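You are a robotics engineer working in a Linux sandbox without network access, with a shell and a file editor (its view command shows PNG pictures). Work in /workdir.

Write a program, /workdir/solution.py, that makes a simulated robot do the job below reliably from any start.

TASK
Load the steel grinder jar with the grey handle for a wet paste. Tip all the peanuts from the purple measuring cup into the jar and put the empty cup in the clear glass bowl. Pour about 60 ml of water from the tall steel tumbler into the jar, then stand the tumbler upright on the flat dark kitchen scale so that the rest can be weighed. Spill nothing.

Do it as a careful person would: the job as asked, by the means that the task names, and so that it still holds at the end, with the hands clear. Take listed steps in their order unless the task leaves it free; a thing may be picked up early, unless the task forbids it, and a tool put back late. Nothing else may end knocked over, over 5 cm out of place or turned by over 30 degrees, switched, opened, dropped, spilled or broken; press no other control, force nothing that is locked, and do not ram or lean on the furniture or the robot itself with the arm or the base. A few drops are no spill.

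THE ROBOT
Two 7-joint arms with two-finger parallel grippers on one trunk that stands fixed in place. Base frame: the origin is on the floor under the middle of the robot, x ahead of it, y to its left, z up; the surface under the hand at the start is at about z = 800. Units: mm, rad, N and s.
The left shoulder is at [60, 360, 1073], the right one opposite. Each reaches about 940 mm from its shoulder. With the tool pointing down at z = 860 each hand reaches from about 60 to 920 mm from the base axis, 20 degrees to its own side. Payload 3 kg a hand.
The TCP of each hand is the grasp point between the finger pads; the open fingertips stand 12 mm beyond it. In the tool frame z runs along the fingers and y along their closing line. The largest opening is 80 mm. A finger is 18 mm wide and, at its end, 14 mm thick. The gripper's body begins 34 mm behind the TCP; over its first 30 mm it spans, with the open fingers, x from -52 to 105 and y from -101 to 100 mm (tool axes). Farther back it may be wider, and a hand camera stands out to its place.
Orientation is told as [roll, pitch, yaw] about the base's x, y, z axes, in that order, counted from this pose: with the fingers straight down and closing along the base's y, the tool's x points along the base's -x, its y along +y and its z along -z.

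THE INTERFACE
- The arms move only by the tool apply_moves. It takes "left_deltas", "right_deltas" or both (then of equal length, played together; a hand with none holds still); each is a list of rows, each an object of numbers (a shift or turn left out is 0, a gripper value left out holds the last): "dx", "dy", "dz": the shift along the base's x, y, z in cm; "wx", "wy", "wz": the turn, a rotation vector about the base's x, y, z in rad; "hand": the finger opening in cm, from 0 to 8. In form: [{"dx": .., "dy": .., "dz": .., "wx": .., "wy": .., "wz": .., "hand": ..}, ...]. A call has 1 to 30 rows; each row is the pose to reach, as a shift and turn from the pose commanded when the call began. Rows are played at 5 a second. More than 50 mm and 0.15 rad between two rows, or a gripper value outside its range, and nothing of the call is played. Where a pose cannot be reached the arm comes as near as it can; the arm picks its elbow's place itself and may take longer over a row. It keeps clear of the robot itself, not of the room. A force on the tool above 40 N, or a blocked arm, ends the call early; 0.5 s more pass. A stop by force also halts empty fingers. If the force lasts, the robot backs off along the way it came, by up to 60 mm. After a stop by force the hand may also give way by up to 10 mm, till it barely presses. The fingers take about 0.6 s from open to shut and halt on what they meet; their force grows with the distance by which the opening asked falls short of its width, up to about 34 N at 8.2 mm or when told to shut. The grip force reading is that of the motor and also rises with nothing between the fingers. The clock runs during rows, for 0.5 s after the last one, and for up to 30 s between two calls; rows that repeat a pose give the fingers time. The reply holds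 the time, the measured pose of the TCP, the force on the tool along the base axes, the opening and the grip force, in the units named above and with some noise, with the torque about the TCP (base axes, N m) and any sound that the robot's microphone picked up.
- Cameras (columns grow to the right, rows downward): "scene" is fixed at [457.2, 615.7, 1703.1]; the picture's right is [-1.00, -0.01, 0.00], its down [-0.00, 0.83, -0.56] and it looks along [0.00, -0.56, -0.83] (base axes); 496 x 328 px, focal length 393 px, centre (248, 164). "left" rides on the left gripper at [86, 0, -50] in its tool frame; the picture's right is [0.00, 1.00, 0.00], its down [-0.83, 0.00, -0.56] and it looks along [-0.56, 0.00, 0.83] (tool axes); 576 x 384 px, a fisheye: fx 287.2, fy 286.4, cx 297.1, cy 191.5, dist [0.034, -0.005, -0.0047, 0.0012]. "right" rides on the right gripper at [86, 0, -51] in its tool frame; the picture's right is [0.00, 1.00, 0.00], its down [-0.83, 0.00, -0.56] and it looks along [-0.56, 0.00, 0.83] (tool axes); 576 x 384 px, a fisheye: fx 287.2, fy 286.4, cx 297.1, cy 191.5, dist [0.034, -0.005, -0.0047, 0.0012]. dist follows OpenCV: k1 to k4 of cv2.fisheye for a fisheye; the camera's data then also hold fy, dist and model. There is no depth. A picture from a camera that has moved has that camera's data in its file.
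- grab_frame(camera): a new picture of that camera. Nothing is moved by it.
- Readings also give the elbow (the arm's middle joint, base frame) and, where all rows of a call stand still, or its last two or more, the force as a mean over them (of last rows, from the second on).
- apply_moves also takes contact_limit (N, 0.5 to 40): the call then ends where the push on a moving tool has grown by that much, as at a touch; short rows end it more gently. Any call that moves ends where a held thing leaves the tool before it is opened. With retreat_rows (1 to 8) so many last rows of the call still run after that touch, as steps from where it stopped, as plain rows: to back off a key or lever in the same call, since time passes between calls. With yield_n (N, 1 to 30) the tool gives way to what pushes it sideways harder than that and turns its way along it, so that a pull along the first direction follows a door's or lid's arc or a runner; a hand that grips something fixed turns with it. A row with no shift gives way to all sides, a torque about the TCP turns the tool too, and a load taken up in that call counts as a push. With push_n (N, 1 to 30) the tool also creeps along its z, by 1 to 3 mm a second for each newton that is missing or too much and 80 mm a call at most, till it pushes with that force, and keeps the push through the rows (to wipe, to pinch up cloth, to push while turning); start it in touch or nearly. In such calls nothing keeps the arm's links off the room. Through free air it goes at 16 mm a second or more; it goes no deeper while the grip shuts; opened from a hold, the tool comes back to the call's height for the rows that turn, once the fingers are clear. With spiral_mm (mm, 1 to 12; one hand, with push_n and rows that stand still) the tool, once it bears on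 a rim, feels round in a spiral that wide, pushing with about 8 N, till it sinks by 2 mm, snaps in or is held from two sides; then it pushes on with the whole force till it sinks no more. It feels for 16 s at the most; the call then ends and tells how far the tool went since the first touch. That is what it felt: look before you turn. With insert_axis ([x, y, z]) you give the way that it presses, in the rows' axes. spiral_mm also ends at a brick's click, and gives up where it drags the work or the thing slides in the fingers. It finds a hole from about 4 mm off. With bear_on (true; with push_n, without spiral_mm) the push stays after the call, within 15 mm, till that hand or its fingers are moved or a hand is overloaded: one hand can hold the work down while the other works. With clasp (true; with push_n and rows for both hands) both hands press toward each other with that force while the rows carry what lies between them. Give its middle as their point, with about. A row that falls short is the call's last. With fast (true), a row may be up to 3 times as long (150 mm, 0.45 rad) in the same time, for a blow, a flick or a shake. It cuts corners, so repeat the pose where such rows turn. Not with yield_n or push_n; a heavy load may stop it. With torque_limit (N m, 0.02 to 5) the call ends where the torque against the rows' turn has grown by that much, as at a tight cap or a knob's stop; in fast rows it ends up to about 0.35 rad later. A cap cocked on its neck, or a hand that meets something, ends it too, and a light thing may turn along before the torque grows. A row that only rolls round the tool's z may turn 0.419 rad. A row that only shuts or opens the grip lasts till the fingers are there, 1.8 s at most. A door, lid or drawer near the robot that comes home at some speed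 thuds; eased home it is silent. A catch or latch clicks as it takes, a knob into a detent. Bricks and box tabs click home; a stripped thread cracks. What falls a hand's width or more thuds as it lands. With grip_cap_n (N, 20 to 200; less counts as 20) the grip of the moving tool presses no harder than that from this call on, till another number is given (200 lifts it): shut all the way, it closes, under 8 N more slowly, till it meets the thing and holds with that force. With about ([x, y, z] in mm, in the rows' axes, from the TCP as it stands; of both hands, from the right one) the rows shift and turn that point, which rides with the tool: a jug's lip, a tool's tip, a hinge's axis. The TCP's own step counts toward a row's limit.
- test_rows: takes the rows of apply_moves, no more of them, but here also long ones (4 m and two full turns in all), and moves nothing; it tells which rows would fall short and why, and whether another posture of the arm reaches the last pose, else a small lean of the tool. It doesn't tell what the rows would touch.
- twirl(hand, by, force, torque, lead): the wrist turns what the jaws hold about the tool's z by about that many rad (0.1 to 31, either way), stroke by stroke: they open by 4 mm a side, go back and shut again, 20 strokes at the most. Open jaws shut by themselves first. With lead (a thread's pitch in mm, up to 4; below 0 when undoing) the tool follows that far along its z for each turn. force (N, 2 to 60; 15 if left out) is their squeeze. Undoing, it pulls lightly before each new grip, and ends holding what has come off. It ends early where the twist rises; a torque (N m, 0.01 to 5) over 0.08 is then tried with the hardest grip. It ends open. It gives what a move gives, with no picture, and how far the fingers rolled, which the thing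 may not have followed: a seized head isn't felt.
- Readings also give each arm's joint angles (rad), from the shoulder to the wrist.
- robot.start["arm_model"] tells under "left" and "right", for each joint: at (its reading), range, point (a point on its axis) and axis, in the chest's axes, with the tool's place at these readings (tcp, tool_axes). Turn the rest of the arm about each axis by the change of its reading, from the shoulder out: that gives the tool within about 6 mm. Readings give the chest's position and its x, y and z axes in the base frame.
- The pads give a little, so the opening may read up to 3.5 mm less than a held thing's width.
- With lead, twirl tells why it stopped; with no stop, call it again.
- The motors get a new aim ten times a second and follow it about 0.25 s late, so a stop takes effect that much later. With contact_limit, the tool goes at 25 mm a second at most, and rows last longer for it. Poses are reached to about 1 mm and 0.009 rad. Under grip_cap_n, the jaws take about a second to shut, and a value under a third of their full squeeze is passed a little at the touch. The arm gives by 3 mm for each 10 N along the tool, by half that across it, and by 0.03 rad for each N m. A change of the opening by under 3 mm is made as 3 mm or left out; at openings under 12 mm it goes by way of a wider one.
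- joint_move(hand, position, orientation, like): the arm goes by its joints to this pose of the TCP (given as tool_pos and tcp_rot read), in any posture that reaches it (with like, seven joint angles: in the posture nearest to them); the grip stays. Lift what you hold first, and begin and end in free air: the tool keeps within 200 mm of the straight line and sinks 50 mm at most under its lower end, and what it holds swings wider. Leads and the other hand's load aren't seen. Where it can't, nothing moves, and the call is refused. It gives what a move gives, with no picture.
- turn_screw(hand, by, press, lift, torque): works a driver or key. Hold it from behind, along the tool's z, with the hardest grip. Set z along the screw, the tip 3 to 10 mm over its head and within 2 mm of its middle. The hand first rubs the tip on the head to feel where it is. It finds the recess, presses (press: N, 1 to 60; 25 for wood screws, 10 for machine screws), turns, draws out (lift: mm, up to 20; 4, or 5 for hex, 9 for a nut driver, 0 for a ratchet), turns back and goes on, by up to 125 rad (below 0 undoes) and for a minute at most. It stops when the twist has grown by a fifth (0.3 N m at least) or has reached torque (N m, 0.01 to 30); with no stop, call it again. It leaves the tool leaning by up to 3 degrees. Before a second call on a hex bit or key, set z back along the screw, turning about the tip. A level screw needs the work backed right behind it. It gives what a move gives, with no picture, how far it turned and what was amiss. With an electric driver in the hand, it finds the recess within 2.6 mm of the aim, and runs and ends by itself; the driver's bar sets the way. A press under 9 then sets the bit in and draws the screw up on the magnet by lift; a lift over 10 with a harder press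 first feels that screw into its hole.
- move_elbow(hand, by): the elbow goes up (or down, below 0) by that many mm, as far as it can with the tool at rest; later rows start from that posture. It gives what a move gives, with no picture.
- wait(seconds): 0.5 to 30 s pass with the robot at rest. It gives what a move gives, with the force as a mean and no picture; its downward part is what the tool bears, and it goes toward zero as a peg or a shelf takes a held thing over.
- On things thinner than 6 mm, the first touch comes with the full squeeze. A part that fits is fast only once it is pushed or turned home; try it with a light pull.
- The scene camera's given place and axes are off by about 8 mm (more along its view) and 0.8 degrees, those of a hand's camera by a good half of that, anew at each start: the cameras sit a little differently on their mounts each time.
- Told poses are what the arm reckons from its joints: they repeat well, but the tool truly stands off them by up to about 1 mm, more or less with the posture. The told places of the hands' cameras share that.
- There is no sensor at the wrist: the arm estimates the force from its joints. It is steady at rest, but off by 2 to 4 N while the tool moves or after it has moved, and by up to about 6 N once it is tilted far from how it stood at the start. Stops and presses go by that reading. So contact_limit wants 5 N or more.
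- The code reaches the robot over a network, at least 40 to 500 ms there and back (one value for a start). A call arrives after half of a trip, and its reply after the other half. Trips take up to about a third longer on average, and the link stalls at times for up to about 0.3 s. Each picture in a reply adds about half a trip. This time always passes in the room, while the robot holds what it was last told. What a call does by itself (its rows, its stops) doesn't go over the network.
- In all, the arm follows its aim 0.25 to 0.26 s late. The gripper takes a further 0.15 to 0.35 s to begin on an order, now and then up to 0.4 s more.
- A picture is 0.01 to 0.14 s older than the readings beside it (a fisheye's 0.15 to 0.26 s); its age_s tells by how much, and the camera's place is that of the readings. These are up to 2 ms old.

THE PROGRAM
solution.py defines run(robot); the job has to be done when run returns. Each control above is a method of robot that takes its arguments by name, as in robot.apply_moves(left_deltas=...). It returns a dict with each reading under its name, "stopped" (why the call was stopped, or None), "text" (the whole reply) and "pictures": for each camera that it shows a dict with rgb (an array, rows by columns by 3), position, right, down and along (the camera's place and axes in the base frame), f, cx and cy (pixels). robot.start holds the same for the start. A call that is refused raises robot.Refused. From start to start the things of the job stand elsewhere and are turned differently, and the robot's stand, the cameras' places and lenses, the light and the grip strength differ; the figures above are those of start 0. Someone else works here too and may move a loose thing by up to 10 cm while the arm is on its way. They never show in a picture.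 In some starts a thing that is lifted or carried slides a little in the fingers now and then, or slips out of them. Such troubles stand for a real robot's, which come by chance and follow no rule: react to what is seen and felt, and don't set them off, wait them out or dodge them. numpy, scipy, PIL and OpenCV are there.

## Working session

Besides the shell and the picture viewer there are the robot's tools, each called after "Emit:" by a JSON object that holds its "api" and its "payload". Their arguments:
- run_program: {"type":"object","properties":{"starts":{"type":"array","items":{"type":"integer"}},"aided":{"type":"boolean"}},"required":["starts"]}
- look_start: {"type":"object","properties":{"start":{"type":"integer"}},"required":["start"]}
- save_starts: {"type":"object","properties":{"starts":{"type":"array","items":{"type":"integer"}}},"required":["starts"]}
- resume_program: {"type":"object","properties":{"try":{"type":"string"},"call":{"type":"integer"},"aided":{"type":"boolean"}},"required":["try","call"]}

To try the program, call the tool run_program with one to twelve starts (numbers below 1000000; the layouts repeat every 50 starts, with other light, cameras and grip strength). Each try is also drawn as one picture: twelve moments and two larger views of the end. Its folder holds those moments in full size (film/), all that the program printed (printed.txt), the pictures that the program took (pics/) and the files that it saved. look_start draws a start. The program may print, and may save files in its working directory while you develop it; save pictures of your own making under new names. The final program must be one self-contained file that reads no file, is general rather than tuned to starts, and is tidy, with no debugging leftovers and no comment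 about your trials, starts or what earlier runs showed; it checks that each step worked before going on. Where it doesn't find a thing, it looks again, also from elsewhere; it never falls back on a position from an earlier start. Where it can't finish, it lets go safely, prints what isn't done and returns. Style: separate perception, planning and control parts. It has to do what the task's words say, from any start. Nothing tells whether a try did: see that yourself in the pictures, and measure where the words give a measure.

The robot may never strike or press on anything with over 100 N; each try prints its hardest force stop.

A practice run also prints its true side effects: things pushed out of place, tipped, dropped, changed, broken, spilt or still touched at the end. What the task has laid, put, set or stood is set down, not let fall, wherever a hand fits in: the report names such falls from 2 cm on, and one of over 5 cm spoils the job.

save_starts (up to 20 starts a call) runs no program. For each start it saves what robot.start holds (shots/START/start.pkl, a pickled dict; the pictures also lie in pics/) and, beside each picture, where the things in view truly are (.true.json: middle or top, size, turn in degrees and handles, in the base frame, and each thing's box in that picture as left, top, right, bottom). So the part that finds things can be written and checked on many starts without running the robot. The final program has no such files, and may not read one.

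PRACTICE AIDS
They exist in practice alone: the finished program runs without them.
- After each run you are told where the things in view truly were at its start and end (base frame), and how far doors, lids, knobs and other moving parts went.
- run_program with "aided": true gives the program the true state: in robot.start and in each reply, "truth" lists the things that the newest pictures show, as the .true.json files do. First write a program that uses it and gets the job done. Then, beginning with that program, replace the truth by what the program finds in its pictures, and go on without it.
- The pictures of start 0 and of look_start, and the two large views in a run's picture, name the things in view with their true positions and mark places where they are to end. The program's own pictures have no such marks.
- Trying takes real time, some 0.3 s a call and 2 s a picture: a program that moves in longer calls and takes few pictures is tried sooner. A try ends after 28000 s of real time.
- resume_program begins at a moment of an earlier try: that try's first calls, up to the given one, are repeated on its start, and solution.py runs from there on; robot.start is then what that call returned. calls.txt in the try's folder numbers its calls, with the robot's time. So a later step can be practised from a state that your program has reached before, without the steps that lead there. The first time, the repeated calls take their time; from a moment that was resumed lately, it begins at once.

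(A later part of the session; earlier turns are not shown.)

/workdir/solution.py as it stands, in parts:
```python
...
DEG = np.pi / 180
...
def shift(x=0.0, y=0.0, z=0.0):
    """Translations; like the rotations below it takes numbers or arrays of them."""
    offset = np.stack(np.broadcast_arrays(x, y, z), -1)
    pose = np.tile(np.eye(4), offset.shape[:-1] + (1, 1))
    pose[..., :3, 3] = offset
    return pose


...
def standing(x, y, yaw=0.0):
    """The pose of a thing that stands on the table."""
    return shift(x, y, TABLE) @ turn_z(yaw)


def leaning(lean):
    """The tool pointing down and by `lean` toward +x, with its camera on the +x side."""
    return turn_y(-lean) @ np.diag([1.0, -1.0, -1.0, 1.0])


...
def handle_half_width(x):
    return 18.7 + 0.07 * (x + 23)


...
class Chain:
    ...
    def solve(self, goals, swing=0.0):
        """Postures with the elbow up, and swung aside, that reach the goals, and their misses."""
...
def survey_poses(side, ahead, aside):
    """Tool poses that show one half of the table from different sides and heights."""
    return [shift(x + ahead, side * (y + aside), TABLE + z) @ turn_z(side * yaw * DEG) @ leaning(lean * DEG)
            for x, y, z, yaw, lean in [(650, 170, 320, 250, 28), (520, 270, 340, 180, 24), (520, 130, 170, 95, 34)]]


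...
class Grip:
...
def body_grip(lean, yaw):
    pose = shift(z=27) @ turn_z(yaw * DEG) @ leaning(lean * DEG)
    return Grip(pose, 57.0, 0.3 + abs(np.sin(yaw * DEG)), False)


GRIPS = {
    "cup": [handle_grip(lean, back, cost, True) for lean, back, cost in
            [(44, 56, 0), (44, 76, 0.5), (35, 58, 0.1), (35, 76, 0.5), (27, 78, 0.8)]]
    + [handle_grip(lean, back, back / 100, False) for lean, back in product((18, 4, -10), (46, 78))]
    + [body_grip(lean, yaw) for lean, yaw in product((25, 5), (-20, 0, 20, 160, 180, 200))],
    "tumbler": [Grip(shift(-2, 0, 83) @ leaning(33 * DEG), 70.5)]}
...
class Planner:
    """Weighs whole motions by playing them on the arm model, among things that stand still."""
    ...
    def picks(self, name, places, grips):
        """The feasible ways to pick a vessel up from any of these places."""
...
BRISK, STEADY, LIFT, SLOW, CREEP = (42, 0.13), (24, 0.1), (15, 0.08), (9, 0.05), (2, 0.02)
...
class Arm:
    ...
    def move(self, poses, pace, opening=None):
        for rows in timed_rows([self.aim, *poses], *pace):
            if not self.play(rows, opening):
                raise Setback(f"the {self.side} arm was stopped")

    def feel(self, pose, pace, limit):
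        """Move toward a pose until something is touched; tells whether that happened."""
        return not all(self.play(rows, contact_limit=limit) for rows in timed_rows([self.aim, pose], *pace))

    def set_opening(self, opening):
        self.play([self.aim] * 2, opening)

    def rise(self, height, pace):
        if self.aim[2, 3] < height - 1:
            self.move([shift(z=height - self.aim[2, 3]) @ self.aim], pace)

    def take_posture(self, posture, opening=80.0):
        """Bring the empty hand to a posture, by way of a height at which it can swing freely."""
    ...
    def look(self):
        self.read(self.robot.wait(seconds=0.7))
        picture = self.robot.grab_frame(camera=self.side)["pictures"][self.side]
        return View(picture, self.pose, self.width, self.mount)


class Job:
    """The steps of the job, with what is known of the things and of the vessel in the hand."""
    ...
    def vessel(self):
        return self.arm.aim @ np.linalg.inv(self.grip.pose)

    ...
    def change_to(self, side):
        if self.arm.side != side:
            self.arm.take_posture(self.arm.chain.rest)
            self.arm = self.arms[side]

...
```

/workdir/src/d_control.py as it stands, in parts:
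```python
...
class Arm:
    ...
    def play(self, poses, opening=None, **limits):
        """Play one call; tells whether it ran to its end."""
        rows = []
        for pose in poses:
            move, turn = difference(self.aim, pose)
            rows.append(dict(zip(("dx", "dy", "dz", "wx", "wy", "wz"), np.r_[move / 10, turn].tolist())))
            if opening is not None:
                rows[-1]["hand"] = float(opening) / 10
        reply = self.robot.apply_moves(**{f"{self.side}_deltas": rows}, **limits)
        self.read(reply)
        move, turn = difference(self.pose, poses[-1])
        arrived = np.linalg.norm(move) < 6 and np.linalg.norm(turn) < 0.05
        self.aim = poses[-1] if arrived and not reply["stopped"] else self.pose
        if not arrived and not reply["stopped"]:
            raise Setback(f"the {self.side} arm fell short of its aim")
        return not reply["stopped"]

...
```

View /tmp/m1.png

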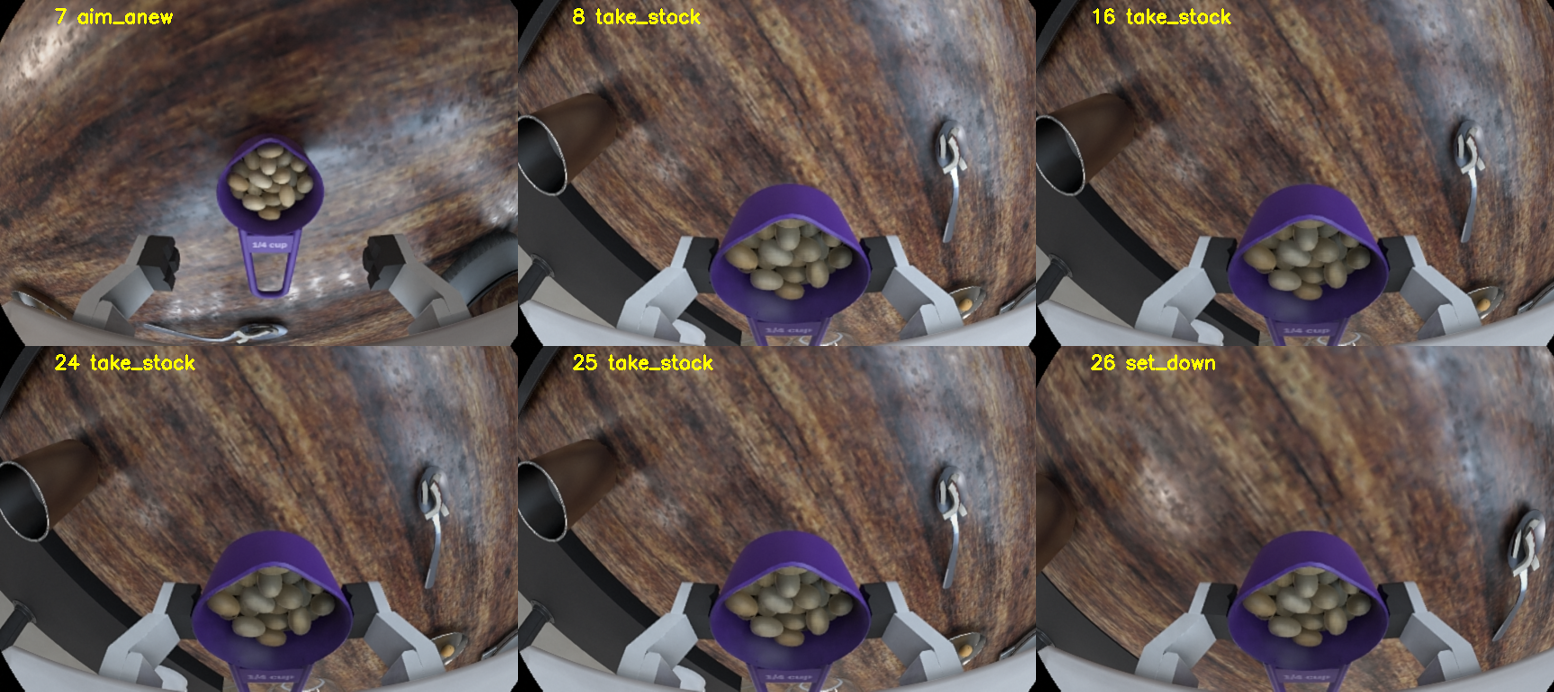

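```bash
cd /workdir && grep -v -E "confirm|take_posture|survey" runs/010_start4/log.txt | cut -c1-200 | sed -n '8,100p' | sed -E 's/ q \[[^]]*\]//'; grep take_posture runs/010_start3/log.txt | sed -n '8,18p' | cut -c1-400
```

```text
  36.6 best_pick ['cup'] (Pick left 7.3 <392.6 12.6 800.0 yaw 120.3 tilt 0.0> Grip L58 lean35 [ 0.88  0.45 -0.01  1.68 -0.1   1.62 -0.15], False) () 
  61.5 PIC 6 ['take_stock', 'pick_up'] ([408.0, -16.0, 817.0], -59.0, 0)
  63.9   pick_up l [422.2, -37.0, 888.4] w 55.9 F [-0.5, -1.1, 1.1] 
  65.2 PIC 7 ['aim_anew', 'pick_up'] ([408.0, -16.0, 817.0], -59.0, 0)
  67.1   pick_up l [420.9, -35.8, 872.7] w 55.9 F [-1.2, -0.2, 0.5] 
  70.1   feel<pick_up l [421.2, -36.3, 830.6] w 55.9 F [-0.1, 0.1, -0.5] 
  71.6   set_opening<pick_up l [421.2, -36.3, 830.6] w 33.5 F [-0.1, 0.2, -0.5] 
  73.5   pick_up l [421.1, -36.7, 910.0] w 0.0 F [-0.5, -1.0, -0.4] stopped in row 7 (left hand): the held thing left the tool; the commanded pose is now 
  75.6   rise<recover l [421.2, -36.9, 979.9] w 0.0 F [-0.2, -0.2, -0.8] 
  75.6 best_pick ['cup'] (Pick left 7.1 <391.5 13.2 800.0 yaw 120.5 tilt 0.0> Grip L58 lean35 [ 0.88  0.45 -0.01  1.68 -0.09  1.62 -0.15], False) () 
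  86.4 PIC 8 ['take_stock', 'pick_up'] ([416.0, -55.0, 817.0], -65.0, 0)
  89.1   seek<take_stock<pick_up l [450.3, -88.6, 1079.7] w 55.9 F [0.0, 1.3, -1.4] 
  90.5 PIC 9 ['seek', 'take_stock', 'pick_up'] ([416.0, -55.0, 817.0], -65.0, 0)
  93.2   seek<take_stock<pick_up l [420.3, -37.3, 970.1] w 55.9 F [0.0, -1.5, 0.3] 
  93.2 locate ['cup'] <403.3 -25.7 800.0 yaw 115.2 tilt 0.0> ((cup, locate, 0.84)) 
  95.3   rise<recover l [420.8, -37.6, 980.3] w 55.9 F [1.3, -1.7, -0.9] 
  95.3 best_pick ['cup'] (Pick right 0.4 <403.3 -25.7 800.0 yaw 115.2 tilt 0.0> Grip L-0 lean5 [ 0.8  -0.04 -0.01  2.4  -0.11  0.81 -1.14], True) () 
 114.6 PIC 10 ['take_stock', 'pick_up'] ([416.0, -55.0, 817.0], -65.0, 0)
 117.0   pick_up r [402.1, -24.1, 884.9] w 79.9 F [0.8, -0.2, -0.1] 
 118.5 PIC 11 ['aim_anew', 'pick_up'] ([416.0, -55.0, 817.0], -65.0, 0)
 120.3   pick_up r [400.9, -25.2, 869.7] w 79.9 F [0.5, -0.1, 0.0] 
 123.2   feel<pick_up r [400.8, -25.4, 826.7] w 79.9 F [-0.3, 1.0, 1.9] 
 125.3   set_opening<pick_up r [400.8, -25.3, 827.0] w 57.2 F [-0.3, 1.2, 1.9] 
 128.4   pick_up r [400.7, -25.3, 966.9] w 57.2 F [0.7, 0.3, 0.0] 
 128.4 route ['right'] Route 8.1 <400.8 -24.7 800.0 yaw 14.3 tilt 0.0> [ 0.75 -0.02  0.02  2.37  0.06  0.87  0.48] () 
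 137.0   put_back r [400.9, -25.1, 966.6] w 57.2 F [-0.1, 1.2, 0.5] 
 138.4 PIC 12 ['take_stock', 'put_back'] ([369.0, -33.0, 957.0], -165.0, 0)
 138.4 held_pose ['cup'] <400.2 -25.0 939.9 yaw 15.0 tilt 0.4> ((0.69, 0.89)) rel <-0.9 0.3 0.1 yaw 0.8 tilt 0.5>
 140.7   set_down<put_back r [401.1, -25.2, 872.6] w 57.2 F [0.2, 0.5, 0.8] 
 142.1 PIC 13 ['set_down', 'put_back'] ([369.0, -33.0, 863.0], -165.0, 1)
 142.1 held_pose ['cup'] <400.4 -25.1 845.0 yaw 15.0 tilt 0.3> ((0.70, 0.92)) rel <-0.7 0.4 -0.4 yaw 0.8 tilt 0.4>
 144.3   set_down<put_back r [400.7, -25.5, 839.0] w 57.2 F [1.0, 0.4, 0.6] 
 147.0   feel<set_down<put_back r [401.0, -25.3, 827.0] w 57.2 F [0.9, 0.4, 1.5] stopped in row 10 (right hand): the force on the tool changed by as much as was 
 148.3   set_opening<let_go<set_down<put_back r [401.0, -25.3, 826.9] w 79.1 F [0.8, 0.6, 1.1] 
 150.8   rise<let_go<set_down<put_back r [400.9, -25.2, 927.1] w 79.1 F [0.5, -0.3, 0.6] 
 152.3 PIC 14 ['set_down', 'put_back'] ([369.0, -33.0, 817.0], -165.0, 0)
 152.3 best_pick ['cup'] (Pick left 6.6 <400.8 -24.7 800.0 yaw 14.3 tilt 0.0> Grip L58 lean35 [ 1.13 -0.04 -0.04  2.45 -0.9   0.8  -1.13], False) () 
 170.3 PIC 15 ['take_stock', 'pick_up'] ([369.0, -33.0, 817.0], -165.0, 0)
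 172.6   pick_up l [346.9, -41.0, 887.4] w 55.9 F [1.0, -0.5, -1.5] 
 174.0 PIC 16 ['aim_anew', 'pick_up'] ([369.0, -33.0, 817.0], -165.0, 0)
 175.9   pick_up l [346.7, -41.2, 871.9] w 55.9 F [2.4, -0.8, -0.8] 
 178.8   feel<pick_up l [347.0, -41.1, 830.0] w 55.9 F [1.2, -1.9, 0.2] 
 180.8   set_opening<pick_up l [347.0, -41.1, 829.9] w 33.5 F [1.0, -1.3, -0.6] 
 184.0   pick_up l [346.7, -41.0, 970.1] w 33.5 F [1.1, -1.0, -3.3] 
 184.0 route ['left'] Route 1.0 [90. 20.  0.] [ 0.8   0.64 -0.25  1.46 -0.47  1.25 -1.13] () 
 188.4    l [672.8, 49.4, 969.5] w 33.5 F [0.7, -0.7, -2.3] 
 189.8 PIC 17 ['take_stock'] ([681.0, 72.0, 957.0], -109.0, 0)
 189.8 held_pose ['cup'] <692.5 102.7 940.1 yaw 71.3 tilt 0.5> ((0.94, 0.93)) rel <-0.7 -0.1 0.9 yaw 1.5 tilt 0.1>
 193.7   tilt<pour_peanuts l [672.9, 70.3, 997.6] w 33.5 F [0.9, -2.4, -1.6] 
 195.1 PIC 18 ['check_before_flow', 'pour_peanuts'] ([681.0, 79.0, 972.0], -115.0, 45)
 195.1 held_pose ['cup'] <692.5 89.1 937.7 yaw 76.7 tilt 45.7> ((0.94, 0.87)) rel <0.0 0.4 0.3 yaw 1.7 tilt 0.5>
 201.9   tilt<pour_peanuts l [673.7, 170.9, 987.4] w 33.5 F [1.3, -3.9, -2.0] 
 203.3 PIC 19 ['pour_peanuts'] ([681.0, 149.0, 974.0], 124.0, 120)
 203.3 peanuts_show [] False (0) 
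 209.0   tilt<pour_peanuts l [673.3, 50.8, 947.8] w 33.5 F [-0.1, -0.3, -0.5] 
 210.4 PIC 20 ['pour_peanuts'] ([681.0, 73.0, 935.0], -109.0, 0)
 210.4 held_pose ['cup'] <692.9 104.3 918.6 yaw 71.3 tilt 0.3> ((0.94, 0.92)) rel <-0.8 -0.1 1.0 yaw 1.4 tilt -0.0>
 210.4 peanuts_show [] False (0) 
 212.0    l [673.0, 50.7, 969.7] w 33.5 F [0.5, -0.3, -2.6] 
 212.0 route ['left'] None () 
 212.0 route ['left'] Route 2.1 <402.7 -26.2 800.0 yaw 95.1 tilt 0.0> [ 1.09  0.49 -0.11  1.63 -0.23  1.57 -0.43] () 
 217.9   put_back l [408.5, -83.6, 970.2] w 33.5 F [1.1, 0.7, -1.6] 
 219.3 PIC 21 ['take_stock', 'put_back'] ([406.0, -60.0, 958.0], -83.0, 0)
 219.3 held_pose ['cup'] <402.8 -26.9 940.7 yaw 96.6 tilt 0.1> ((0.94, 0.93)) rel <-0.6 0.4 0.9 yaw 1.4 tilt -0.3>
 221.2   set_down<put_back l [407.6, -83.6, 884.8] w 11.6 F [0.3, -0.4, -0.4] stopped in row 5 (left hand): the held thing left the tool; the commanded po
 223.7   rise<recover l [407.6, -83.6, 980.1] w 0.0 F [0.4, -0.5, -0.7] 
 223.7 best_pick ['cup'] (Pick right 2.3 <402.7 -26.2 800.0 yaw 15.1 tilt 0.0> Grip L58 lean35 [ 0.46 -0.31  0.33  2.8  -1.1   0.23 -1.57], False) () 
 240.1 PIC 22 ['take_stock', 'pick_up'] ([408.0, -86.0, 817.0], -97.0, 0)
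 242.8   seek<take_stock<pick_up r [288.5, -56.5, 1080.1] w 56.2 F [0.4, -1.3, -0.2] 
 244.2 PIC 23 ['seek', 'take_stock', 'pick_up'] ([408.0, -86.0, 817.0], -97.0, 0)
 246.8   seek<take_stock<pick_up r [346.0, -41.0, 970.8] w 56.2 F [-0.6, -0.7, 0.0] 
 246.8 locate ['cup'] <410.3 -51.6 800.0 yaw 82.9 tilt 0.0> ((cup, locate, 0.90)) 
 248.7   rise<recover r [346.1, -41.0, 980.2] w 56.2 F [1.3, -0.2, -0.5] 
 248.7 best_pick ['cup'] (Pick right 1.9 <410.3 -51.6 800.0 yaw 82.9 tilt 0.0> Grip L58 lean35 [ 0.67 -0.29 -0.09  2.76  1.07  0.49  1.35], False) () 
 261.4 PIC 24 ['take_stock', 'pick_up'] ([408.0, -86.0, 817.0], -97.0, 0)
 263.7   pick_up r [404.7, -110.5, 887.3] w 56.2 F [1.3, -0.2, 0.1] 
 265.1 PIC 25 ['aim_anew', 'pick_up'] ([408.0, -86.0, 817.0], -97.0, 0)
 266.9   pick_up r [406.7, -110.6, 871.6] w 56.2 F [1.2, 1.1, -0.4] 
 269.9   feel<pick_up r [406.4, -110.7, 829.5] w 56.2 F [-0.4, 0.3, -0.4] 
 271.9   set_opening<pick_up r [406.4, -110.7, 829.6] w 33.5 F [-0.5, 0.3, -0.6] 
 275.0   pick_up r [406.5, -110.2, 969.6] w 32.1 F [0.4, -0.8, -1.3] 
 275.0 route ['right'] Route 1.2 <376.9 -448.6 817.5 yaw 165.0 tilt 30.0> [ 0.29  0.04 -0.56  2.27  0.01  1.45 -0.02] () 
 279.4    r [433.5, -463.8, 969.8] w 32.1 F [-0.1, 0.9, 1.1] 
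 280.8 PIC 26 ['take_stock', 'put_away'] ([417.0, -460.0, 937.0], -14.0, 37)
 280.8 held_pose ['cup'] <400.0 -454.9 903.5 yaw 165.7 tilt 35.6> ((0.94, 0.49), (0.94, 0.73)) rel <-23.6 0.6 -36.4 yaw 0.8 tilt 35.7>
 284.8   recover r [449.6, -467.2, 973.8] w 32.1 F [0.3, -0.9, 2.9] 
 284.8 route ['right'] Route 1.3 <372.6 -453.7 820.3 yaw 180.0 tilt 38.0> [ 0.29  0.51 -0.5   1.86 -0.05  2.04 -0.29] () 
 286.7    r [439.8, -453.5, 973.5] w 32.1 F [-1.2, 0.2, 3.0] 
 288.1 PIC 27 ['take_stock', 'put_away'] ([407.0, -454.0, 956.0], 0.0, 5)
 288.1 held_pose ['cup'] <373.8 -452.9 940.7 yaw 179.7 tilt 0.3> ((0.94, 0.75)) rel <-0.9 -0.1 1.0 yaw -0.2 tilt 0.4>
 291.6   set_down<put_away r [401.6, -455.9, 932.4] w 32.1 F [0.4, 0.6, 2.0] 
 292.9 PIC 28 ['set_down', 'put_away'] ([387.0, -456.0, 899.0], 0.0, 40)
 292.9 held_pose ['cup'] <370.1 -455.4 864.2 yaw 179.8 tilt 37.9> ((0.94, 0.76)) rel <0.1 0.1 -0.6 yaw -0.1 tilt -0.0>
  57.5   take_posture<pick_up l [543.0, -46.0, 966.1] w 80.1 F [-0.4, -0.4, 1.8] q [0.65 0.4  0.04 1.79 0.01 1.04 0.31] 
 240.8   rise<take_posture<pick_up l [592.7, -28.7, 1110.2] w 79.0 F [2.0, 0.3, 0.9] q [ 0.43  0.35  0.26  1.51 -0.18  1.31 -1.39] 
 242.5   take_posture<pick_up l [553.7, -94.7, 1110.0] w 79.0 F [0.7, -0.1, 2.5] q [ 0.96  0.51 -0.07  1.29 -0.53  1.57 -1.16] 
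 244.3   take_posture<pick_up l [552.9, -94.8, 970.0] w 52.9 F [1.8, -1.2, 3.4] q [ 0.94  0.6  -0.05  1.5  -0.57  1.31 -1.01] 
 312.6   rise<take_posture<pick_up l [428.6, -386.4, 1076.5] w 53.2 F [0.4, -1.1, -0.1] q [ 0.86  1.1   0.73  0.52 -0.5   1.36 -3.55]  left hand out of reach, approached as far as the arm can: row 5 (row 5: the arm is stretched; short by 22.0 mm and 0.0 rad)
 314.9   rise<take_posture<pick_up l [427.5, -385.0, 1085.4] w 53.2 F [1.9, -0.2, 0.2] q [ 0.95  1.12  0.54  0.39 -0.34  1.42 -3.59]  left hand out of reach, approached as far as the arm can: row 2 (row 2: joint 7 at its end (1 is at the shoulder); short by 17.0 mm and 0.0 rad)
 317.1   rise<take_posture<pick_up l [427.2, -383.3, 1090.5] w 53.2 F [0.4, -0.2, -0.2] q [ 0.93  1.04  0.47  0.52 -0.26  1.36 -3.59]  left hand out of reach, approached as far as the arm can: row 2 (row 2: joint 7 at its end (1 is at the shoulder); short by 13.0 mm and 0.0 rad)
 319.3   rise<take_posture<pick_up l [426.5, -382.1, 1096.5] w 53.2 F [0.5, -0.7, -1.6] q [ 0.95  1.06  0.45  0.46 -0.25  1.4  -3.6 ]  left hand out of reach, approached as far as the arm can: row 2 (row 2: joint 7 at its end (1 is at the shoulder); short by 9.0 mm and 0.0 rad)
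 321.5   rise<take_posture<pick_up l [426.6, -381.3, 1101.3] w 53.2 F [1.0, -0.6, -0.6] q [ 0.96  1.05  0.42  0.46 -0.21  1.4  -3.6 ]  left hand out of reach, approached as far as the arm can: row 2 (row 2: joint 7 at its end (1 is at the shoulder); short by 6.0 mm and 0.0 rad)
 324.0   rise<take_posture<pick_up l [425.1, -379.8, 1109.0] w 53.2 F [-0.1, -0.3, -0.1] q [ 0.96  1.04  0.4   0.46 -0.2   1.41 -3.6 ] 
 330.0   take_posture<pick_up l [430.0, 91.1, 1110.1] w 53.2 F [0.2, 0.0, 1.0] q [ 0.56  0.06 -0.01  1.86  0.16  1.78  0.28] 
```

```bash
cd /workdir && python3 - <<'E'
import pickle,cv2,numpy as np
R=pickle.load(open('runs/010_start4/rec.pkl','rb'));R3=pickle.load(open('runs/010_start3/rec.pkl','rb'))
ims=[R[7],R[17],R[26],R3[29],R3[30],R3[35]]
I=[cv2.resize(np.ascontiguousarray(r['picture']['rgb'][190:380,180:420,::-1]),None,fx=2.2,fy=2.2,interpolation=cv2.INTER_CUBIC) for r in ims]
I=[(255*(i/255.)**0.6).astype(np.uint8) for i in I]
cv2.imwrite('/tmp/m1.png',np.vstack([np.hstack(I[:3]),np.hstack(I[3:])]))
E
ls runs/010_start4 runs/010_start4/film; cat dev/x_collect.py | head -30
```

```text
runs/010_start4:
calls.txt
film
film.png
log.txt
pics
printed.txt
rec.pkl
solution.py

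runs/010_start4/film:
00_0s.png
01_16s.png
02_56s.png
03_73s.png
04_95s.png
05_125s.png
06_152s.png
07_194s.png
08_233s.png
09_275s.png
10_344s.png
11_387s.png

import pickle
REC=[]
def View(*a): return a
def run(robot):
    chest=shift(*robot.start['chest position'])
    chains={k:Chain(v,chest) for k,v in robot.start['arm_model'].items()}
    arms={k:Arm(robot,k,c) for k,c in chains.items()}
    TR={}
    def snap(a,tag):
        a.read(robot.wait(seconds=0.7));r=robot.grab_frame(camera=a.side)
        TR.update({t['name']:t for t in r['truth']})
        REC.append(dict(tag=tag,side=a.side,picture=r['pictures'][a.side],tool=a.pose,width=a.width,truth=dict(TR)))
        pickle.dump(REC,open('rec.pkl','wb'))
    arms['left'].take_posture(chains['left'].rest)
    for side in ('right','left'):
        a=arms[side];ps=survey_poses(a.chain.side,0)
        a.take_posture(a.chain.solve(ps[0][None])[0][0]);snap(a,'s')
        for p in ps[1:]: a.move([p],BRISK);snap(a,'s')
        if side=='right': a.take_posture(a.chain.rest)
    a=arms['left']
    for name,key in (('tumbler','water tumbler'),('cup','measuring cup')):
        c=TR[key]['centre']
        p=standing(c[0],c[1],60*DEG)@shift(-2,0,83+140)@leaning(33*DEG)
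        a.move([shift(z=p[2,3]-a.aim[2,3])@a.aim,p],BRISK);snap(a,name+' hover')
        a.move([shift(z=-80)@p],BRISK);snap(a,name+' pre')
    print(a.robot.wait(seconds=.5)['time_s'])
```

View /tmp/m1.png

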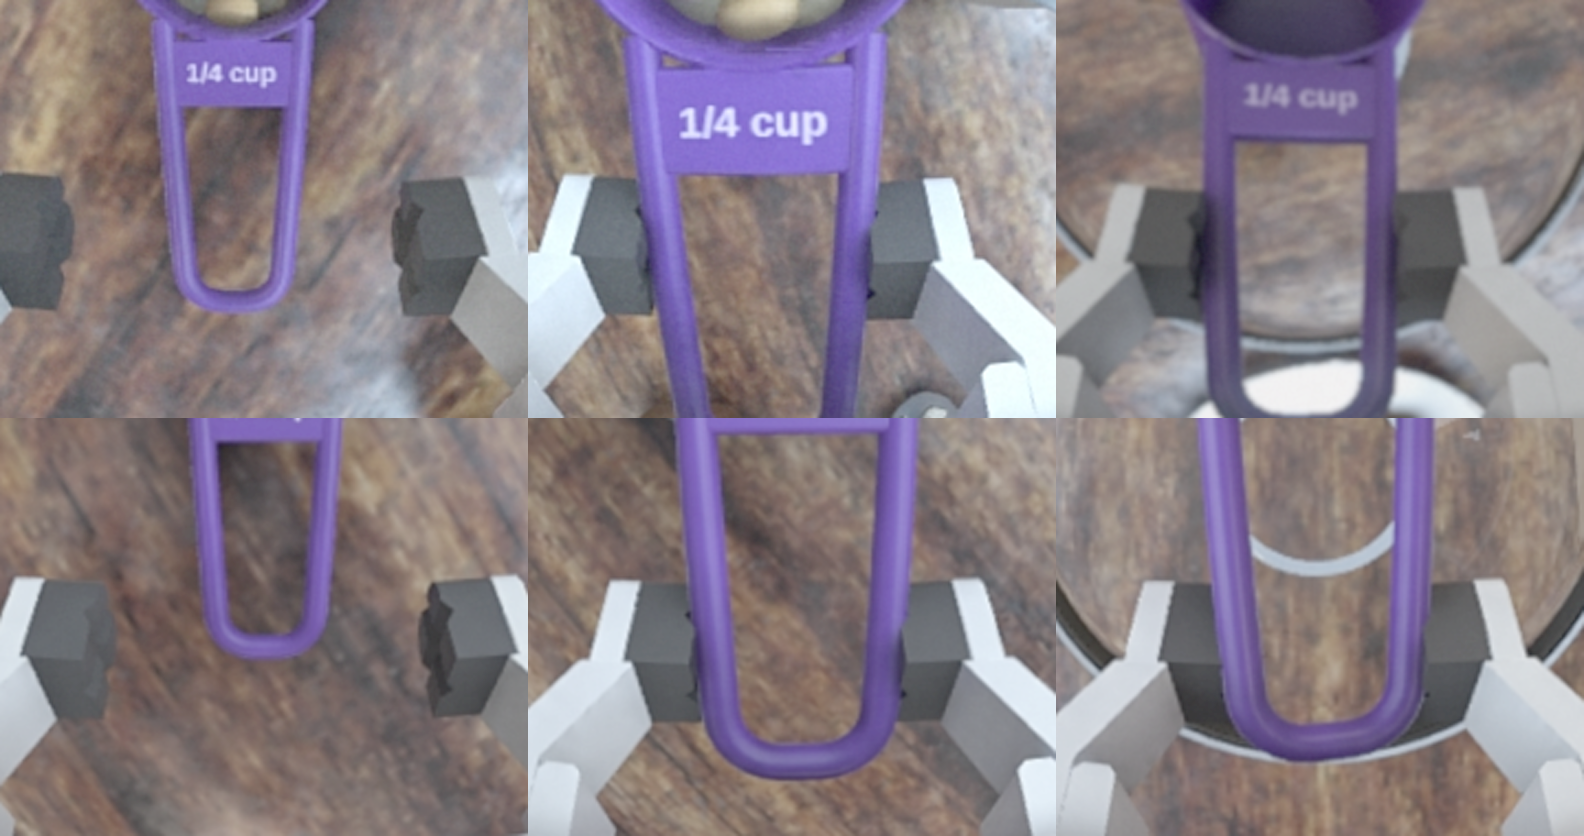

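```bash
cd /workdir && cat > dev/x_grip.py <<'E'

import pickle
np.set_printoptions(precision=1,suppress=True,linewidth=220)
def truth_things(d):
    T={}
    t=d['measuring cup'];T['cup']=standing(*t['centre'][:2],(t['yaw']+180)*DEG)@shift(35.7)
    t=d['grinder jar'];T['jar']=standing(*t['centre'][:2],(t['yaw']+180)*DEG)@shift(-23)
    T['bowl']=standing(*d['glass mixing bowl']['centre'][:2])
    T['tumbler']=standing(*d['water tumbler']['centre'][:2])
    t=d['kitchen scale pan'];T['scale']=standing(*t['top'][:2],(t['yaw']+90)*DEG)@shift(-18)
    return T
def run(robot):
    LOG=open('log.txt','w')
    TR={t['name']:t for t in robot.start['truth']}
    KEY=['measuring cup']
    class Spy:
        start=robot.start;Refused=robot.Refused
        def __getattr__(s,n):
            def call(**k):
                rep=getattr(robot,n)(**k);TR.update({t['name']:t for t in rep.get('truth',[])})
                d=job.arm.side;t=TR.get(KEY[0])
                if t and d+'_width' in rep: print(rep['time_s'],n,rep[d+'_tool_pos'],'w',rep[d+'_width'],'gf',rep[d+'_gripper_force'],'rel',np.array(t['centre'])-rep[d+'_tool_pos'],t['yaw'],t['tilt'],(rep['stopped'] or '')[:70],*[l[:100] for l in rep['text'].split('\n') if 'sound' in l or 'heard' in l or 'microph' in l],file=LOG,flush=True)
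                return rep
            return call
    job=Job(Spy())
    for side in ('right','left'):
        job.change_to(side);a=job.arm
        p=survey_poses(a.chain.side,0,0)[1];a.take_posture(a.chain.solve(p[None])[0][0]);a.look()
    def hg(lean,back,z): return Grip(shift(-back,0,z)@leaning(lean*DEG),2*handle_half_width(10-back))
    for name,grip,tag in [('cup',hg(35,58,23),'deep58'),('cup',hg(35,58,23),'deep58'),('cup',body_grip(25,0),'body'),('tumbler',GRIPS['tumbler'][0],'tumb'),('cup',hg(35,58,30),'old58')]:
        KEY[0]={'cup':'measuring cup','tumbler':'water tumbler'}[name]
        T=truth_things(TR);pk=Planner(job.chains,T).picks(name,T[name][None],[grip])
        print('====',tag,len(pk),file=LOG)
        if not pk or TR[KEY[0]]['tilt']>10: continue
        pk=pk[0];job.change_to(pk.side);a=job.arm
        try:
            a.take_posture(pk.posture,grip.opening);a.look()
            g=pk.vessel@grip.pose
            a.move([g],STEADY);a.set_opening(0)
            for z in (25,60,100,140): a.move([shift(z=z)@g],LIFT)
            to=np.r_[np.array([560,0])-g[:2,3],0];to*=1/np.linalg.norm(to)
            for k in range(3):
                for d in (60,120,60,0): a.move([shift(*(d*to))@shift(z=140)@g],STEADY)
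            for z in (90,45,12): a.move([shift(z=z)@g],STEADY)
            a.feel(shift(z=-3)@g,CREEP,5)
        except Setback as e: print(e,file=LOG)
        a.set_opening(grip.opening);a.rise(a.aim[2,3]+100,LIFT);a.look()
E
cat src/[a-d]_*.py dev/x_grip.py > solution.py
```

```text
(no output)
```

Emit:
{"api": "run_program", "payload": {"starts": [3,4], "aided": true}}

```text
start 3: the program ran to its end; ended at 267 s after 166 calls; force stops 0; side effects: none; picture: runs/011_start3/film.png
truly, at the start (base frame, mm): measuring cup middle [576.0, -60.0, 817.0], turned -22.0 degrees; grinder jar middle [789.0, 153.0, 856.0], turned -143.0 degrees; glass mixing bowl middle [430.0, -423.0, 844.0], turned 57.0 degrees; water tumbler middle [427.0, 92.0, 848.0], turned -24.0 degrees; kitchen scale pan top [478.0, 300.0, 818.0], turned -90.0 degrees; kitchen scale middle [460.0, 300.0, 809.0], turned -90.0 degrees; tablespoon middle [721.0, -195.0, 809.0], turned -101.0 degrees; kitchen scale tare button middle [374.0, 245.0, 819.0], slid to -0.0 (shut 0.0, open 2.0); coconut slice middle [729.0, -139.0, 811.0], turned -102.0 degrees; coconut slice middle [724.0, -128.0, 806.0], turned -101.0 degrees; coconut slice middle [740.0, -140.0, 808.0], turned -101.0 degrees; grinder jar lid middle [695.0, 335.0, 823.0], turned -90.0 degrees
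truly, at the end (base frame, mm): measuring cup middle [573.0, -55.0, 817.0], turned -18.0 degrees; grinder jar middle [789.0, 153.0, 856.0], turned -143.0 degrees; glass mixing bowl middle [430.0, -423.0, 844.0], turned 57.0 degrees; water tumbler middle [426.0, 91.0, 848.0], turned -28.0 degrees; kitchen scale pan top [478.0, 300.0, 818.0], turned -90.0 degrees; coconut slice middle [724.0, -128.0, 806.0], turned -101.0 degrees; coconut slice middle [729.0, -139.0, 811.0], turned -102.0 degrees; coconut slice middle [740.0, -140.0, 808.0], turned -101.0 degrees; tablespoon middle [721.0, -195.0, 809.0], turned -101.0 degrees; jar spindle middle [771.0, 139.0, 831.0], turned to -0.0 degrees (shut 0.0, open 360.0); lid latch middle [848.0, 196.0, 904.0], slid to 0.0 (shut 0.0, open 9.0); kitchen scale tare button middle [374.0, 245.0, 819.0], slid to -0.0 (shut 0.0, open 2.0); salt bowl middle [978.0, -5.0, 811.0], turned -90.0 degrees; kitchen scale middle [460.0, 300.0, 809.0], turned -90.0 degrees; dough ball middle [655.0, -460.0, 816.0]; grinder jar lid middle [695.0, 335.0, 823.0], turned -90.0 degrees
truly, parts that move: kitchen scale tare button slides from 0 (shut) to 2 (open) mm: -0 at the start, -0 to -0 on the way, -0 at the end; lid latch slides from 0 (shut) to 9 (open) mm: 0 at the start, 0 to 0 on the way, 0 at the end; jar spindle turns from 0 (shut) to 360 (open) degrees: -0 at the start, -0 to -0 on the way, -0 at the end; pulse button slides from 0 (shut) to 4 (open) mm: -0 at the start, -0 to -0 on the way, -0 at the end

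start 4: the program ran to its end; ended at 215 s after 129 calls; force stops 0; side effects: spilled 14 ml or g; something was spilt; picture: runs/011_start4/film.png
truly, at the start (base frame, mm): measuring cup middle [408.0, -16.0, 817.0], turned -59.0 degrees; grinder jar middle [710.0, 126.0, 856.0], turned 137.0 degrees; glass mixing bowl middle [399.0, -455.0, 844.0], turned 118.0 degrees; water tumbler middle [580.0, -97.0, 848.0], turned -95.0 degrees; kitchen scale pan top [428.0, 300.0, 818.0], turned -90.0 degrees; tablespoon middle [671.0, -195.0, 809.0], turned -101.0 degrees; kitchen scale middle [410.0, 300.0, 809.0], turned -90.0 degrees; coconut slice middle [679.0, -139.0, 811.0], turned -102.0 degrees; coconut slice middle [690.0, -139.0, 808.0], turned -101.0 degrees; coconut slice middle [674.0, -128.0, 806.0], turned -101.0 degrees; kitchen scale tare button middle [324.0, 245.0, 819.0], slid to -0.0 (shut 0.0, open 2.0); lid latch middle [763.0, 77.0, 904.0], slid to 0.0 (shut 0.0, open 9.0); jar spindle middle [693.0, 142.0, 831.0], turned to -0.0 degrees (shut 0.0, open 360.0); grinder jar lid middle [645.0, 335.0, 823.0], turned -90.0 degrees
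truly, at the end (base frame, mm): measuring cup middle [292.0, -98.0, 817.0], turned -129.0 degrees; grinder jar middle [710.0, 126.0, 856.0], turned 137.0 degrees; glass mixing bowl middle [399.0, -455.0, 844.0], turned 118.0 degrees; water tumbler middle [580.0, -97.0, 848.0], turned -95.0 degrees; kitchen scale pan top [428.0, 300.0, 818.0], turned -90.0 degrees; kitchen scale tare button middle [324.0, 245.0, 819.0], slid to -0.0 (shut 0.0, open 2.0)
truly, parts that move: kitchen scale tare button slides from 0 (shut) to 2 (open) mm: -0 at the start, -0 to -0 on the way, -0 at the end; lid latch slides from 0 (shut) to 9 (open) mm: 0 at the start, 0 to 0 on the way, 0 at the end; jar spindle turns from 0 (shut) to 360 (open) degrees: -0 at the start, -0 to -0 on the way, -0 at the end; pulse button slides from 0 (shut) to 4 (open) mm: -0 at the start, -0 to -0 on the way, -0 at the end; speed dial turns from 0 (shut) to 135 (open) degrees: 0 at the start, 0 to 0 on the way, 0 at the end
```

```bash
cd /workdir; sed -n '/====/,$p' runs/011_start4/log.txt | grep -v -E "wait|joint_move" | sed 's/apply_moves //' | cut -c1-170
```

```text
==== deep58 2
17.8 [418.6, -35.7, 963.0] w 55.9 gf 0.1 rel [ -10.6   19.7 -146. ] -59.0 0 
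21.8 [418.6, -36.1, 822.9] w 55.9 gf 0.0 rel [-10.6  20.1  -5.9] -59.0 0 
23.5 [418.6, -36.0, 823.1] w 32.9 gf 29.4 rel [-11.6  20.   -6.1] -61.0 0 
25.0 [418.4, -35.9, 847.9] w 32.9 gf 29.0 rel [-11.4  20.9  -5.9] -60.0 0 
26.7 [418.6, -36.1, 882.8] w 32.9 gf 29.6 rel [-11.6  20.1  -5.8] -60.0 0 
28.4 [418.3, -35.7, 923.4] w 32.9 gf 28.7 rel [-11.3  19.7  -5.4] -60.0 0 
30.2 [418.7, -35.9, 962.9] w 32.9 gf 28.4 rel [-11.7  19.9  -5.9] -60.0 0 
32.1 [476.7, -21.1, 962.7] w 32.9 gf 29.0 rel [-11.7  20.1  -5.7] -60.0 0 
33.8 [535.4, -6.6, 962.8] w 32.9 gf 28.9 rel [-11.4  19.6  -5.8] -60.0 0 
35.5 [476.6, -21.3, 962.4] w 32.9 gf 28.8 rel [-11.6  20.3  -5.4] -60.0 0 
37.2 [418.7, -35.6, 962.9] w 32.9 gf 29.2 rel [-11.7  19.6  -5.9] -60.0 0 
39.0 [477.2, -21.7, 963.1] w 32.9 gf 29.2 rel [-11.2  19.7  -6.1] -60.0 0 
40.7 [535.2, -6.6, 962.9] w 32.9 gf 29.2 rel [-11.2  19.6  -5.9] -60.0 0 
42.4 [477.1, -21.1, 963.1] w 32.9 gf 28.9 rel [-11.1  20.1  -6.1] -60.0 1 
44.1 [419.1, -35.4, 962.8] w 32.9 gf 29.0 rel [-11.1  20.4  -5.8] -60.0 1 
45.8 [476.6, -21.5, 962.5] w 32.9 gf 29.3 rel [-11.6  20.5  -5.5] -60.0 1 
47.5 [534.4, -6.4, 962.9] w 32.9 gf 28.2 rel [-11.4  20.4  -5.9] -60.0 1 
49.1 [477.2, -21.6, 962.9] w 32.9 gf 28.9 rel [-11.2  20.6  -5.9] -60.0 1 
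50.8 [418.7, -35.9, 963.2] w 32.9 gf 28.8 rel [-11.7  19.9  -6.2] -60.0 1 
52.5 [418.6, -36.1, 913.5] w 32.9 gf 29.0 rel [-11.6  20.1  -5.5] -60.0 1 
54.0 [418.5, -36.3, 867.8] w 32.9 gf 29.2 rel [-11.5  20.3  -5.8] -60.0 1 
55.6 [418.6, -35.5, 834.4] w 32.9 gf 29.1 rel [-11.6  19.5  -6.4] -60.0 1 
58.6 [419.0, -36.1, 822.1] w 32.9 gf 28.6 rel [-12.   20.1  -5.1] -60.0 1 stopped in row 10 (left hand): the force on the tool changed by as muc
60.1 [419.1, -36.2, 822.4] w 55.9 gf 0.1 rel [-12.1  21.2  -5.4] -60.0 0 
62.6 [418.7, -35.9, 922.7] w 55.9 gf 0.0 rel [ -11.7   20.9 -105.7] -60.0 0 
==== deep58 2
66.5 [418.5, -36.0, 1110.7] w 55.9 gf 0.1 rel [ -11.5   21.  -293.7] -60.0 0 
69.3 [418.0, -34.5, 962.6] w 55.9 gf 0.0 rel [ -11.    19.5 -145.6] -60.0 0 
73.4 [418.0, -34.0, 823.0] w 55.9 gf 0.1 rel [-11.  19.  -6.] -60.0 0 
75.5 [418.0, -34.0, 823.0] w 33.2 gf 29.0 rel [-11.  19.  -6.] -60.0 0 
77.0 [417.9, -33.7, 847.6] w 33.2 gf 28.8 rel [-10.9  18.7  -5.6] -60.0 0 
78.7 [418.4, -34.4, 882.6] w 33.2 gf 28.7 rel [-10.4  18.4  -5.6] -60.0 0 
80.4 [418.0, -34.0, 922.7] w 33.2 gf 28.6 rel [-11.   19.   -5.7] -60.0 0 
82.1 [418.1, -34.3, 962.2] w 33.2 gf 29.3 rel [-11.1  18.3  -5.2] -60.0 0 
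83.8 [475.9, -19.8, 962.1] w 32.7 gf 26.9 rel [-10.9  18.8  -4.1] -62.0 4 
85.5 [534.9, -6.0, 963.1] w 32.7 gf 27.6 rel [-11.9  19.   -4.1] -62.0 4 
87.2 [476.6, -20.2, 963.0] w 32.7 gf 27.9 rel [-11.6  19.2  -4. ] -62.0 4 
88.8 [418.0, -34.0, 962.9] w 20.2 gf 0.0 rel [-113.   -40.  -115.9] -135.0 35 stopped in row 5 (left hand): the held thing left the tool; the comman
the left arm was stopped
90.5 [418.2, -34.4, 962.4] w 55.9 gf 0.1 rel [-126.2  -62.6 -145.4] -129.0 0 
93.1 [417.8, -33.8, 1063.2] w 55.9 gf 0.1 rel [-125.8  -63.2 -246.2] -129.0 0 
==== body 1
96.3 [418.0, -34.1, 1109.7] w 55.9 gf 0.0 rel [-126.   -62.9 -292.7] -129.0 0 
100.2 [315.0, -69.4, 967.5] w 79.1 gf 0.1 rel [ -23.   -27.6 -150.5] -129.0 0 
104.3 [314.8, -69.7, 827.0] w 79.1 gf 0.1 rel [-22.8 -27.3 -10. ] -129.0 0 
106.3 [314.8, -69.6, 827.0] w 57.0 gf 29.4 rel [-22.8 -27.4 -10. ] -129.0 0 
107.8 [314.8, -69.5, 852.4] w 57.0 gf 29.5 rel [-22.8 -27.5  -9.4] -129.0 0 
109.5 [314.4, -69.2, 887.1] w 57.0 gf 28.8 rel [-22.4 -27.8 -10.1] -129.0 0 
111.3 [314.3, -69.5, 927.3] w 57.0 gf 29.5 rel [-22.3 -27.5  -9.3] -129.0 0 
113.0 [315.2, -69.4, 967.5] w 57.0 gf 28.5 rel [-22.2 -27.6  -9.5] -129.0 0 
114.7 [372.9, -53.3, 966.8] w 57.0 gf 28.5 rel [-22.9 -27.7  -9.8] -129.0 0 
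116.4 [429.9, -36.6, 966.5] w 57.0 gf 29.0 rel [-22.9 -27.4  -9.5] -129.0 0 
118.1 [372.2, -53.2, 967.3] w 57.0 gf 28.7 rel [-23.2 -27.8  -9.3] -129.0 0 
119.8 [314.5, -69.4, 967.4] w 57.0 gf 28.9 rel [-22.5 -27.6  -9.4] -129.0 0 
121.5 [372.4, -52.7, 967.1] w 57.0 gf 29.5 rel [-22.4 -28.3 -10.1] -129.0 0 
123.2 [430.0, -37.1, 966.7] w 57.0 gf 28.4 rel [-23.  -27.9  -9.7] -129.0 0 
124.9 [371.9, -53.1, 967.3] w 57.0 gf 28.9 rel [-22.9 -27.9  -9.3] -129.0 0 
126.6 [314.9, -69.5, 967.1] w 57.0 gf 28.9 rel [-22.9 -27.5  -9.1] -129.0 0 
128.3 [372.4, -52.9, 966.7] w 57.0 gf 28.7 rel [-23.4 -28.1  -9.7] -129.0 0 
130.0 [430.2, -36.8, 967.2] w 57.0 gf 28.8 rel [-23.2 -28.2  -9.2] -129.0 0 
131.8 [372.5, -53.0, 966.7] w 57.0 gf 29.1 rel [-22.5 -28.   -9.7] -129.0 0 
133.5 [314.4, -69.5, 966.8] w 57.0 gf 28.5 rel [-22.4 -27.5  -8.8] -129.0 0 
135.2 [314.9, -69.4, 917.4] w 57.0 gf 28.5 rel [-22.9 -27.6  -9.4] -129.0 0 
136.8 [315.2, -69.3, 871.8] w 57.0 gf 28.4 rel [-23.2 -27.7  -9.8] -129.0 0 
138.3 [314.6, -69.3, 839.2] w 57.0 gf 29.1 rel [-22.6 -27.7  -9.2] -129.0 0 
141.2 [314.5, -69.8, 826.6] w 57.0 gf 29.1 rel [-22.5 -28.2  -9.6] -129.0 0 stopped in row 10 (left hand): the force on the tool changed by as muc
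142.7 [314.5, -69.8, 826.6] w 79.1 gf 0.1 rel [-22.5 -28.2  -9.6] -129.0 0 
145.2 [314.7, -69.4, 926.8] w 79.1 gf 0.1 rel [ -22.7  -28.6 -109.8] -129.0 0 
==== tumb 39
149.1 [314.2, -69.5, 1109.7] w 79.1 gf 0.0 rel [ 265.8  -27.5 -261.7] -95.0 0 
153.1 [579.2, -98.8, 1022.7] w 79.1 gf 0.1 rel [   0.8    1.8 -174.7] -95.0 0 
157.2 [578.8, -98.6, 883.0] w 79.1 gf 0.2 rel [  1.2   1.6 -35. ] -95.0 0 
159.2 [578.9, -98.9, 883.5] w 71.0 gf 29.0 rel [  1.1   1.9 -35.5] -95.0 0 
160.7 [578.6, -98.4, 908.3] w 71.0 gf 28.9 rel [  0.4   2.4 -36.3] -95.0 0 
162.4 [578.7, -98.5, 942.8] w 71.0 gf 29.1 rel [  0.3   1.5 -35.8] -95.0 0 
164.2 [579.1, -98.6, 983.4] w 71.0 gf 28.9 rel [  0.9   1.6 -35.4] -95.0 0 
165.9 [578.5, -98.8, 1023.1] w 71.0 gf 28.9 rel [  0.5   1.8 -35.1] -95.0 0 
167.6 [567.5, -39.9, 1022.9] w 71.0 gf 29.0 rel [  0.5   1.9 -35.9] -95.0 0 
169.3 [556.0, 19.0, 1023.5] w 71.0 gf 29.0 rel [  1.    2.  -35.5] -95.0 0 
171.2 [567.2, -39.9, 1022.7] w 71.0 gf 29.0 rel [  0.8   1.9 -35.7] -95.0 0 
172.9 [578.7, -98.6, 1023.0] w 71.0 gf 28.4 rel [  1.3   1.6 -36. ] -95.0 0 
174.6 [567.2, -39.9, 1023.1] w 71.0 gf 28.9 rel [  0.8   1.9 -36.1] -95.0 0 
176.3 [556.1, 19.3, 1023.3] w 71.0 gf 29.1 rel [  0.9   1.7 -35.3] -95.0 0 
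178.1 [566.9, -39.2, 1022.6] w 71.0 gf 28.7 rel [  1.1   1.2 -35.6] -95.0 0 
179.8 [578.0, -98.7, 1023.3] w 71.0 gf 28.9 rel [  1.    1.7 -35.3] -95.0 0 
181.5 [567.8, -39.9, 1022.7] w 71.0 gf 29.2 rel [  1.2   1.9 -35.7] -95.0 0 
183.2 [556.4, 19.1, 1023.6] w 71.0 gf 29.0 rel [  0.6   1.9 -35.6] -95.0 0 
185.0 [567.6, -40.0, 1022.8] w 71.0 gf 28.7 rel [  0.4   2.  -35.8] -95.0 0 
186.7 [578.5, -98.8, 1023.4] w 71.0 gf 29.2 rel [  0.5   1.8 -35.4] -95.0 0 
188.4 [579.0, -98.6, 972.9] w 71.0 gf 28.5 rel [  1.    1.6 -35.9] -95.0 0 
190.0 [579.0, -98.8, 928.0] w 71.0 gf 28.9 rel [  1.    1.8 -36. ] -95.0 0 
191.6 [579.0, -99.0, 895.0] w 71.0 gf 28.8 rel [  1.   2. -36.] -95.0 0 
194.6 [579.0, -99.2, 883.2] w 71.0 gf 29.3 rel [  1.    2.2 -35.2] -95.0 0 stopped in row 10 (left hand): the force on the tool changed by as muc
195.9 [579.1, -99.2, 883.2] w 79.9 gf 0.0 rel [  0.9   2.2 -35.2] -95.0 0 
198.4 [578.9, -98.6, 982.8] w 79.9 gf 0.1 rel [   1.1    1.6 -134.8] -95.0 0 
==== old58 1
202.0 [578.8, -99.2, 1110.1] w 79.9 gf 0.0 rel [-286.8    1.2 -293.1] -129.0 0 
206.1 [278.3, -115.5, 969.1] w 55.9 gf 0.1 rel [  13.7   17.5 -152.1] -129.0 0 
209.2 [278.8, -114.8, 928.5] w 55.9 gf 0.1 rel [  13.2   16.8 -111.5] -129.0 0 
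the left arm fell short of its aim
210.2 [278.9, -114.8, 928.8] w 55.9 gf 0.0 rel [  13.1   16.8 -111.8] -129.0 0 
212.7 [278.5, -114.8, 1029.1] w 55.9 gf 0.1 rel [  13.5   16.8 -212.1] -129.0 0 
```

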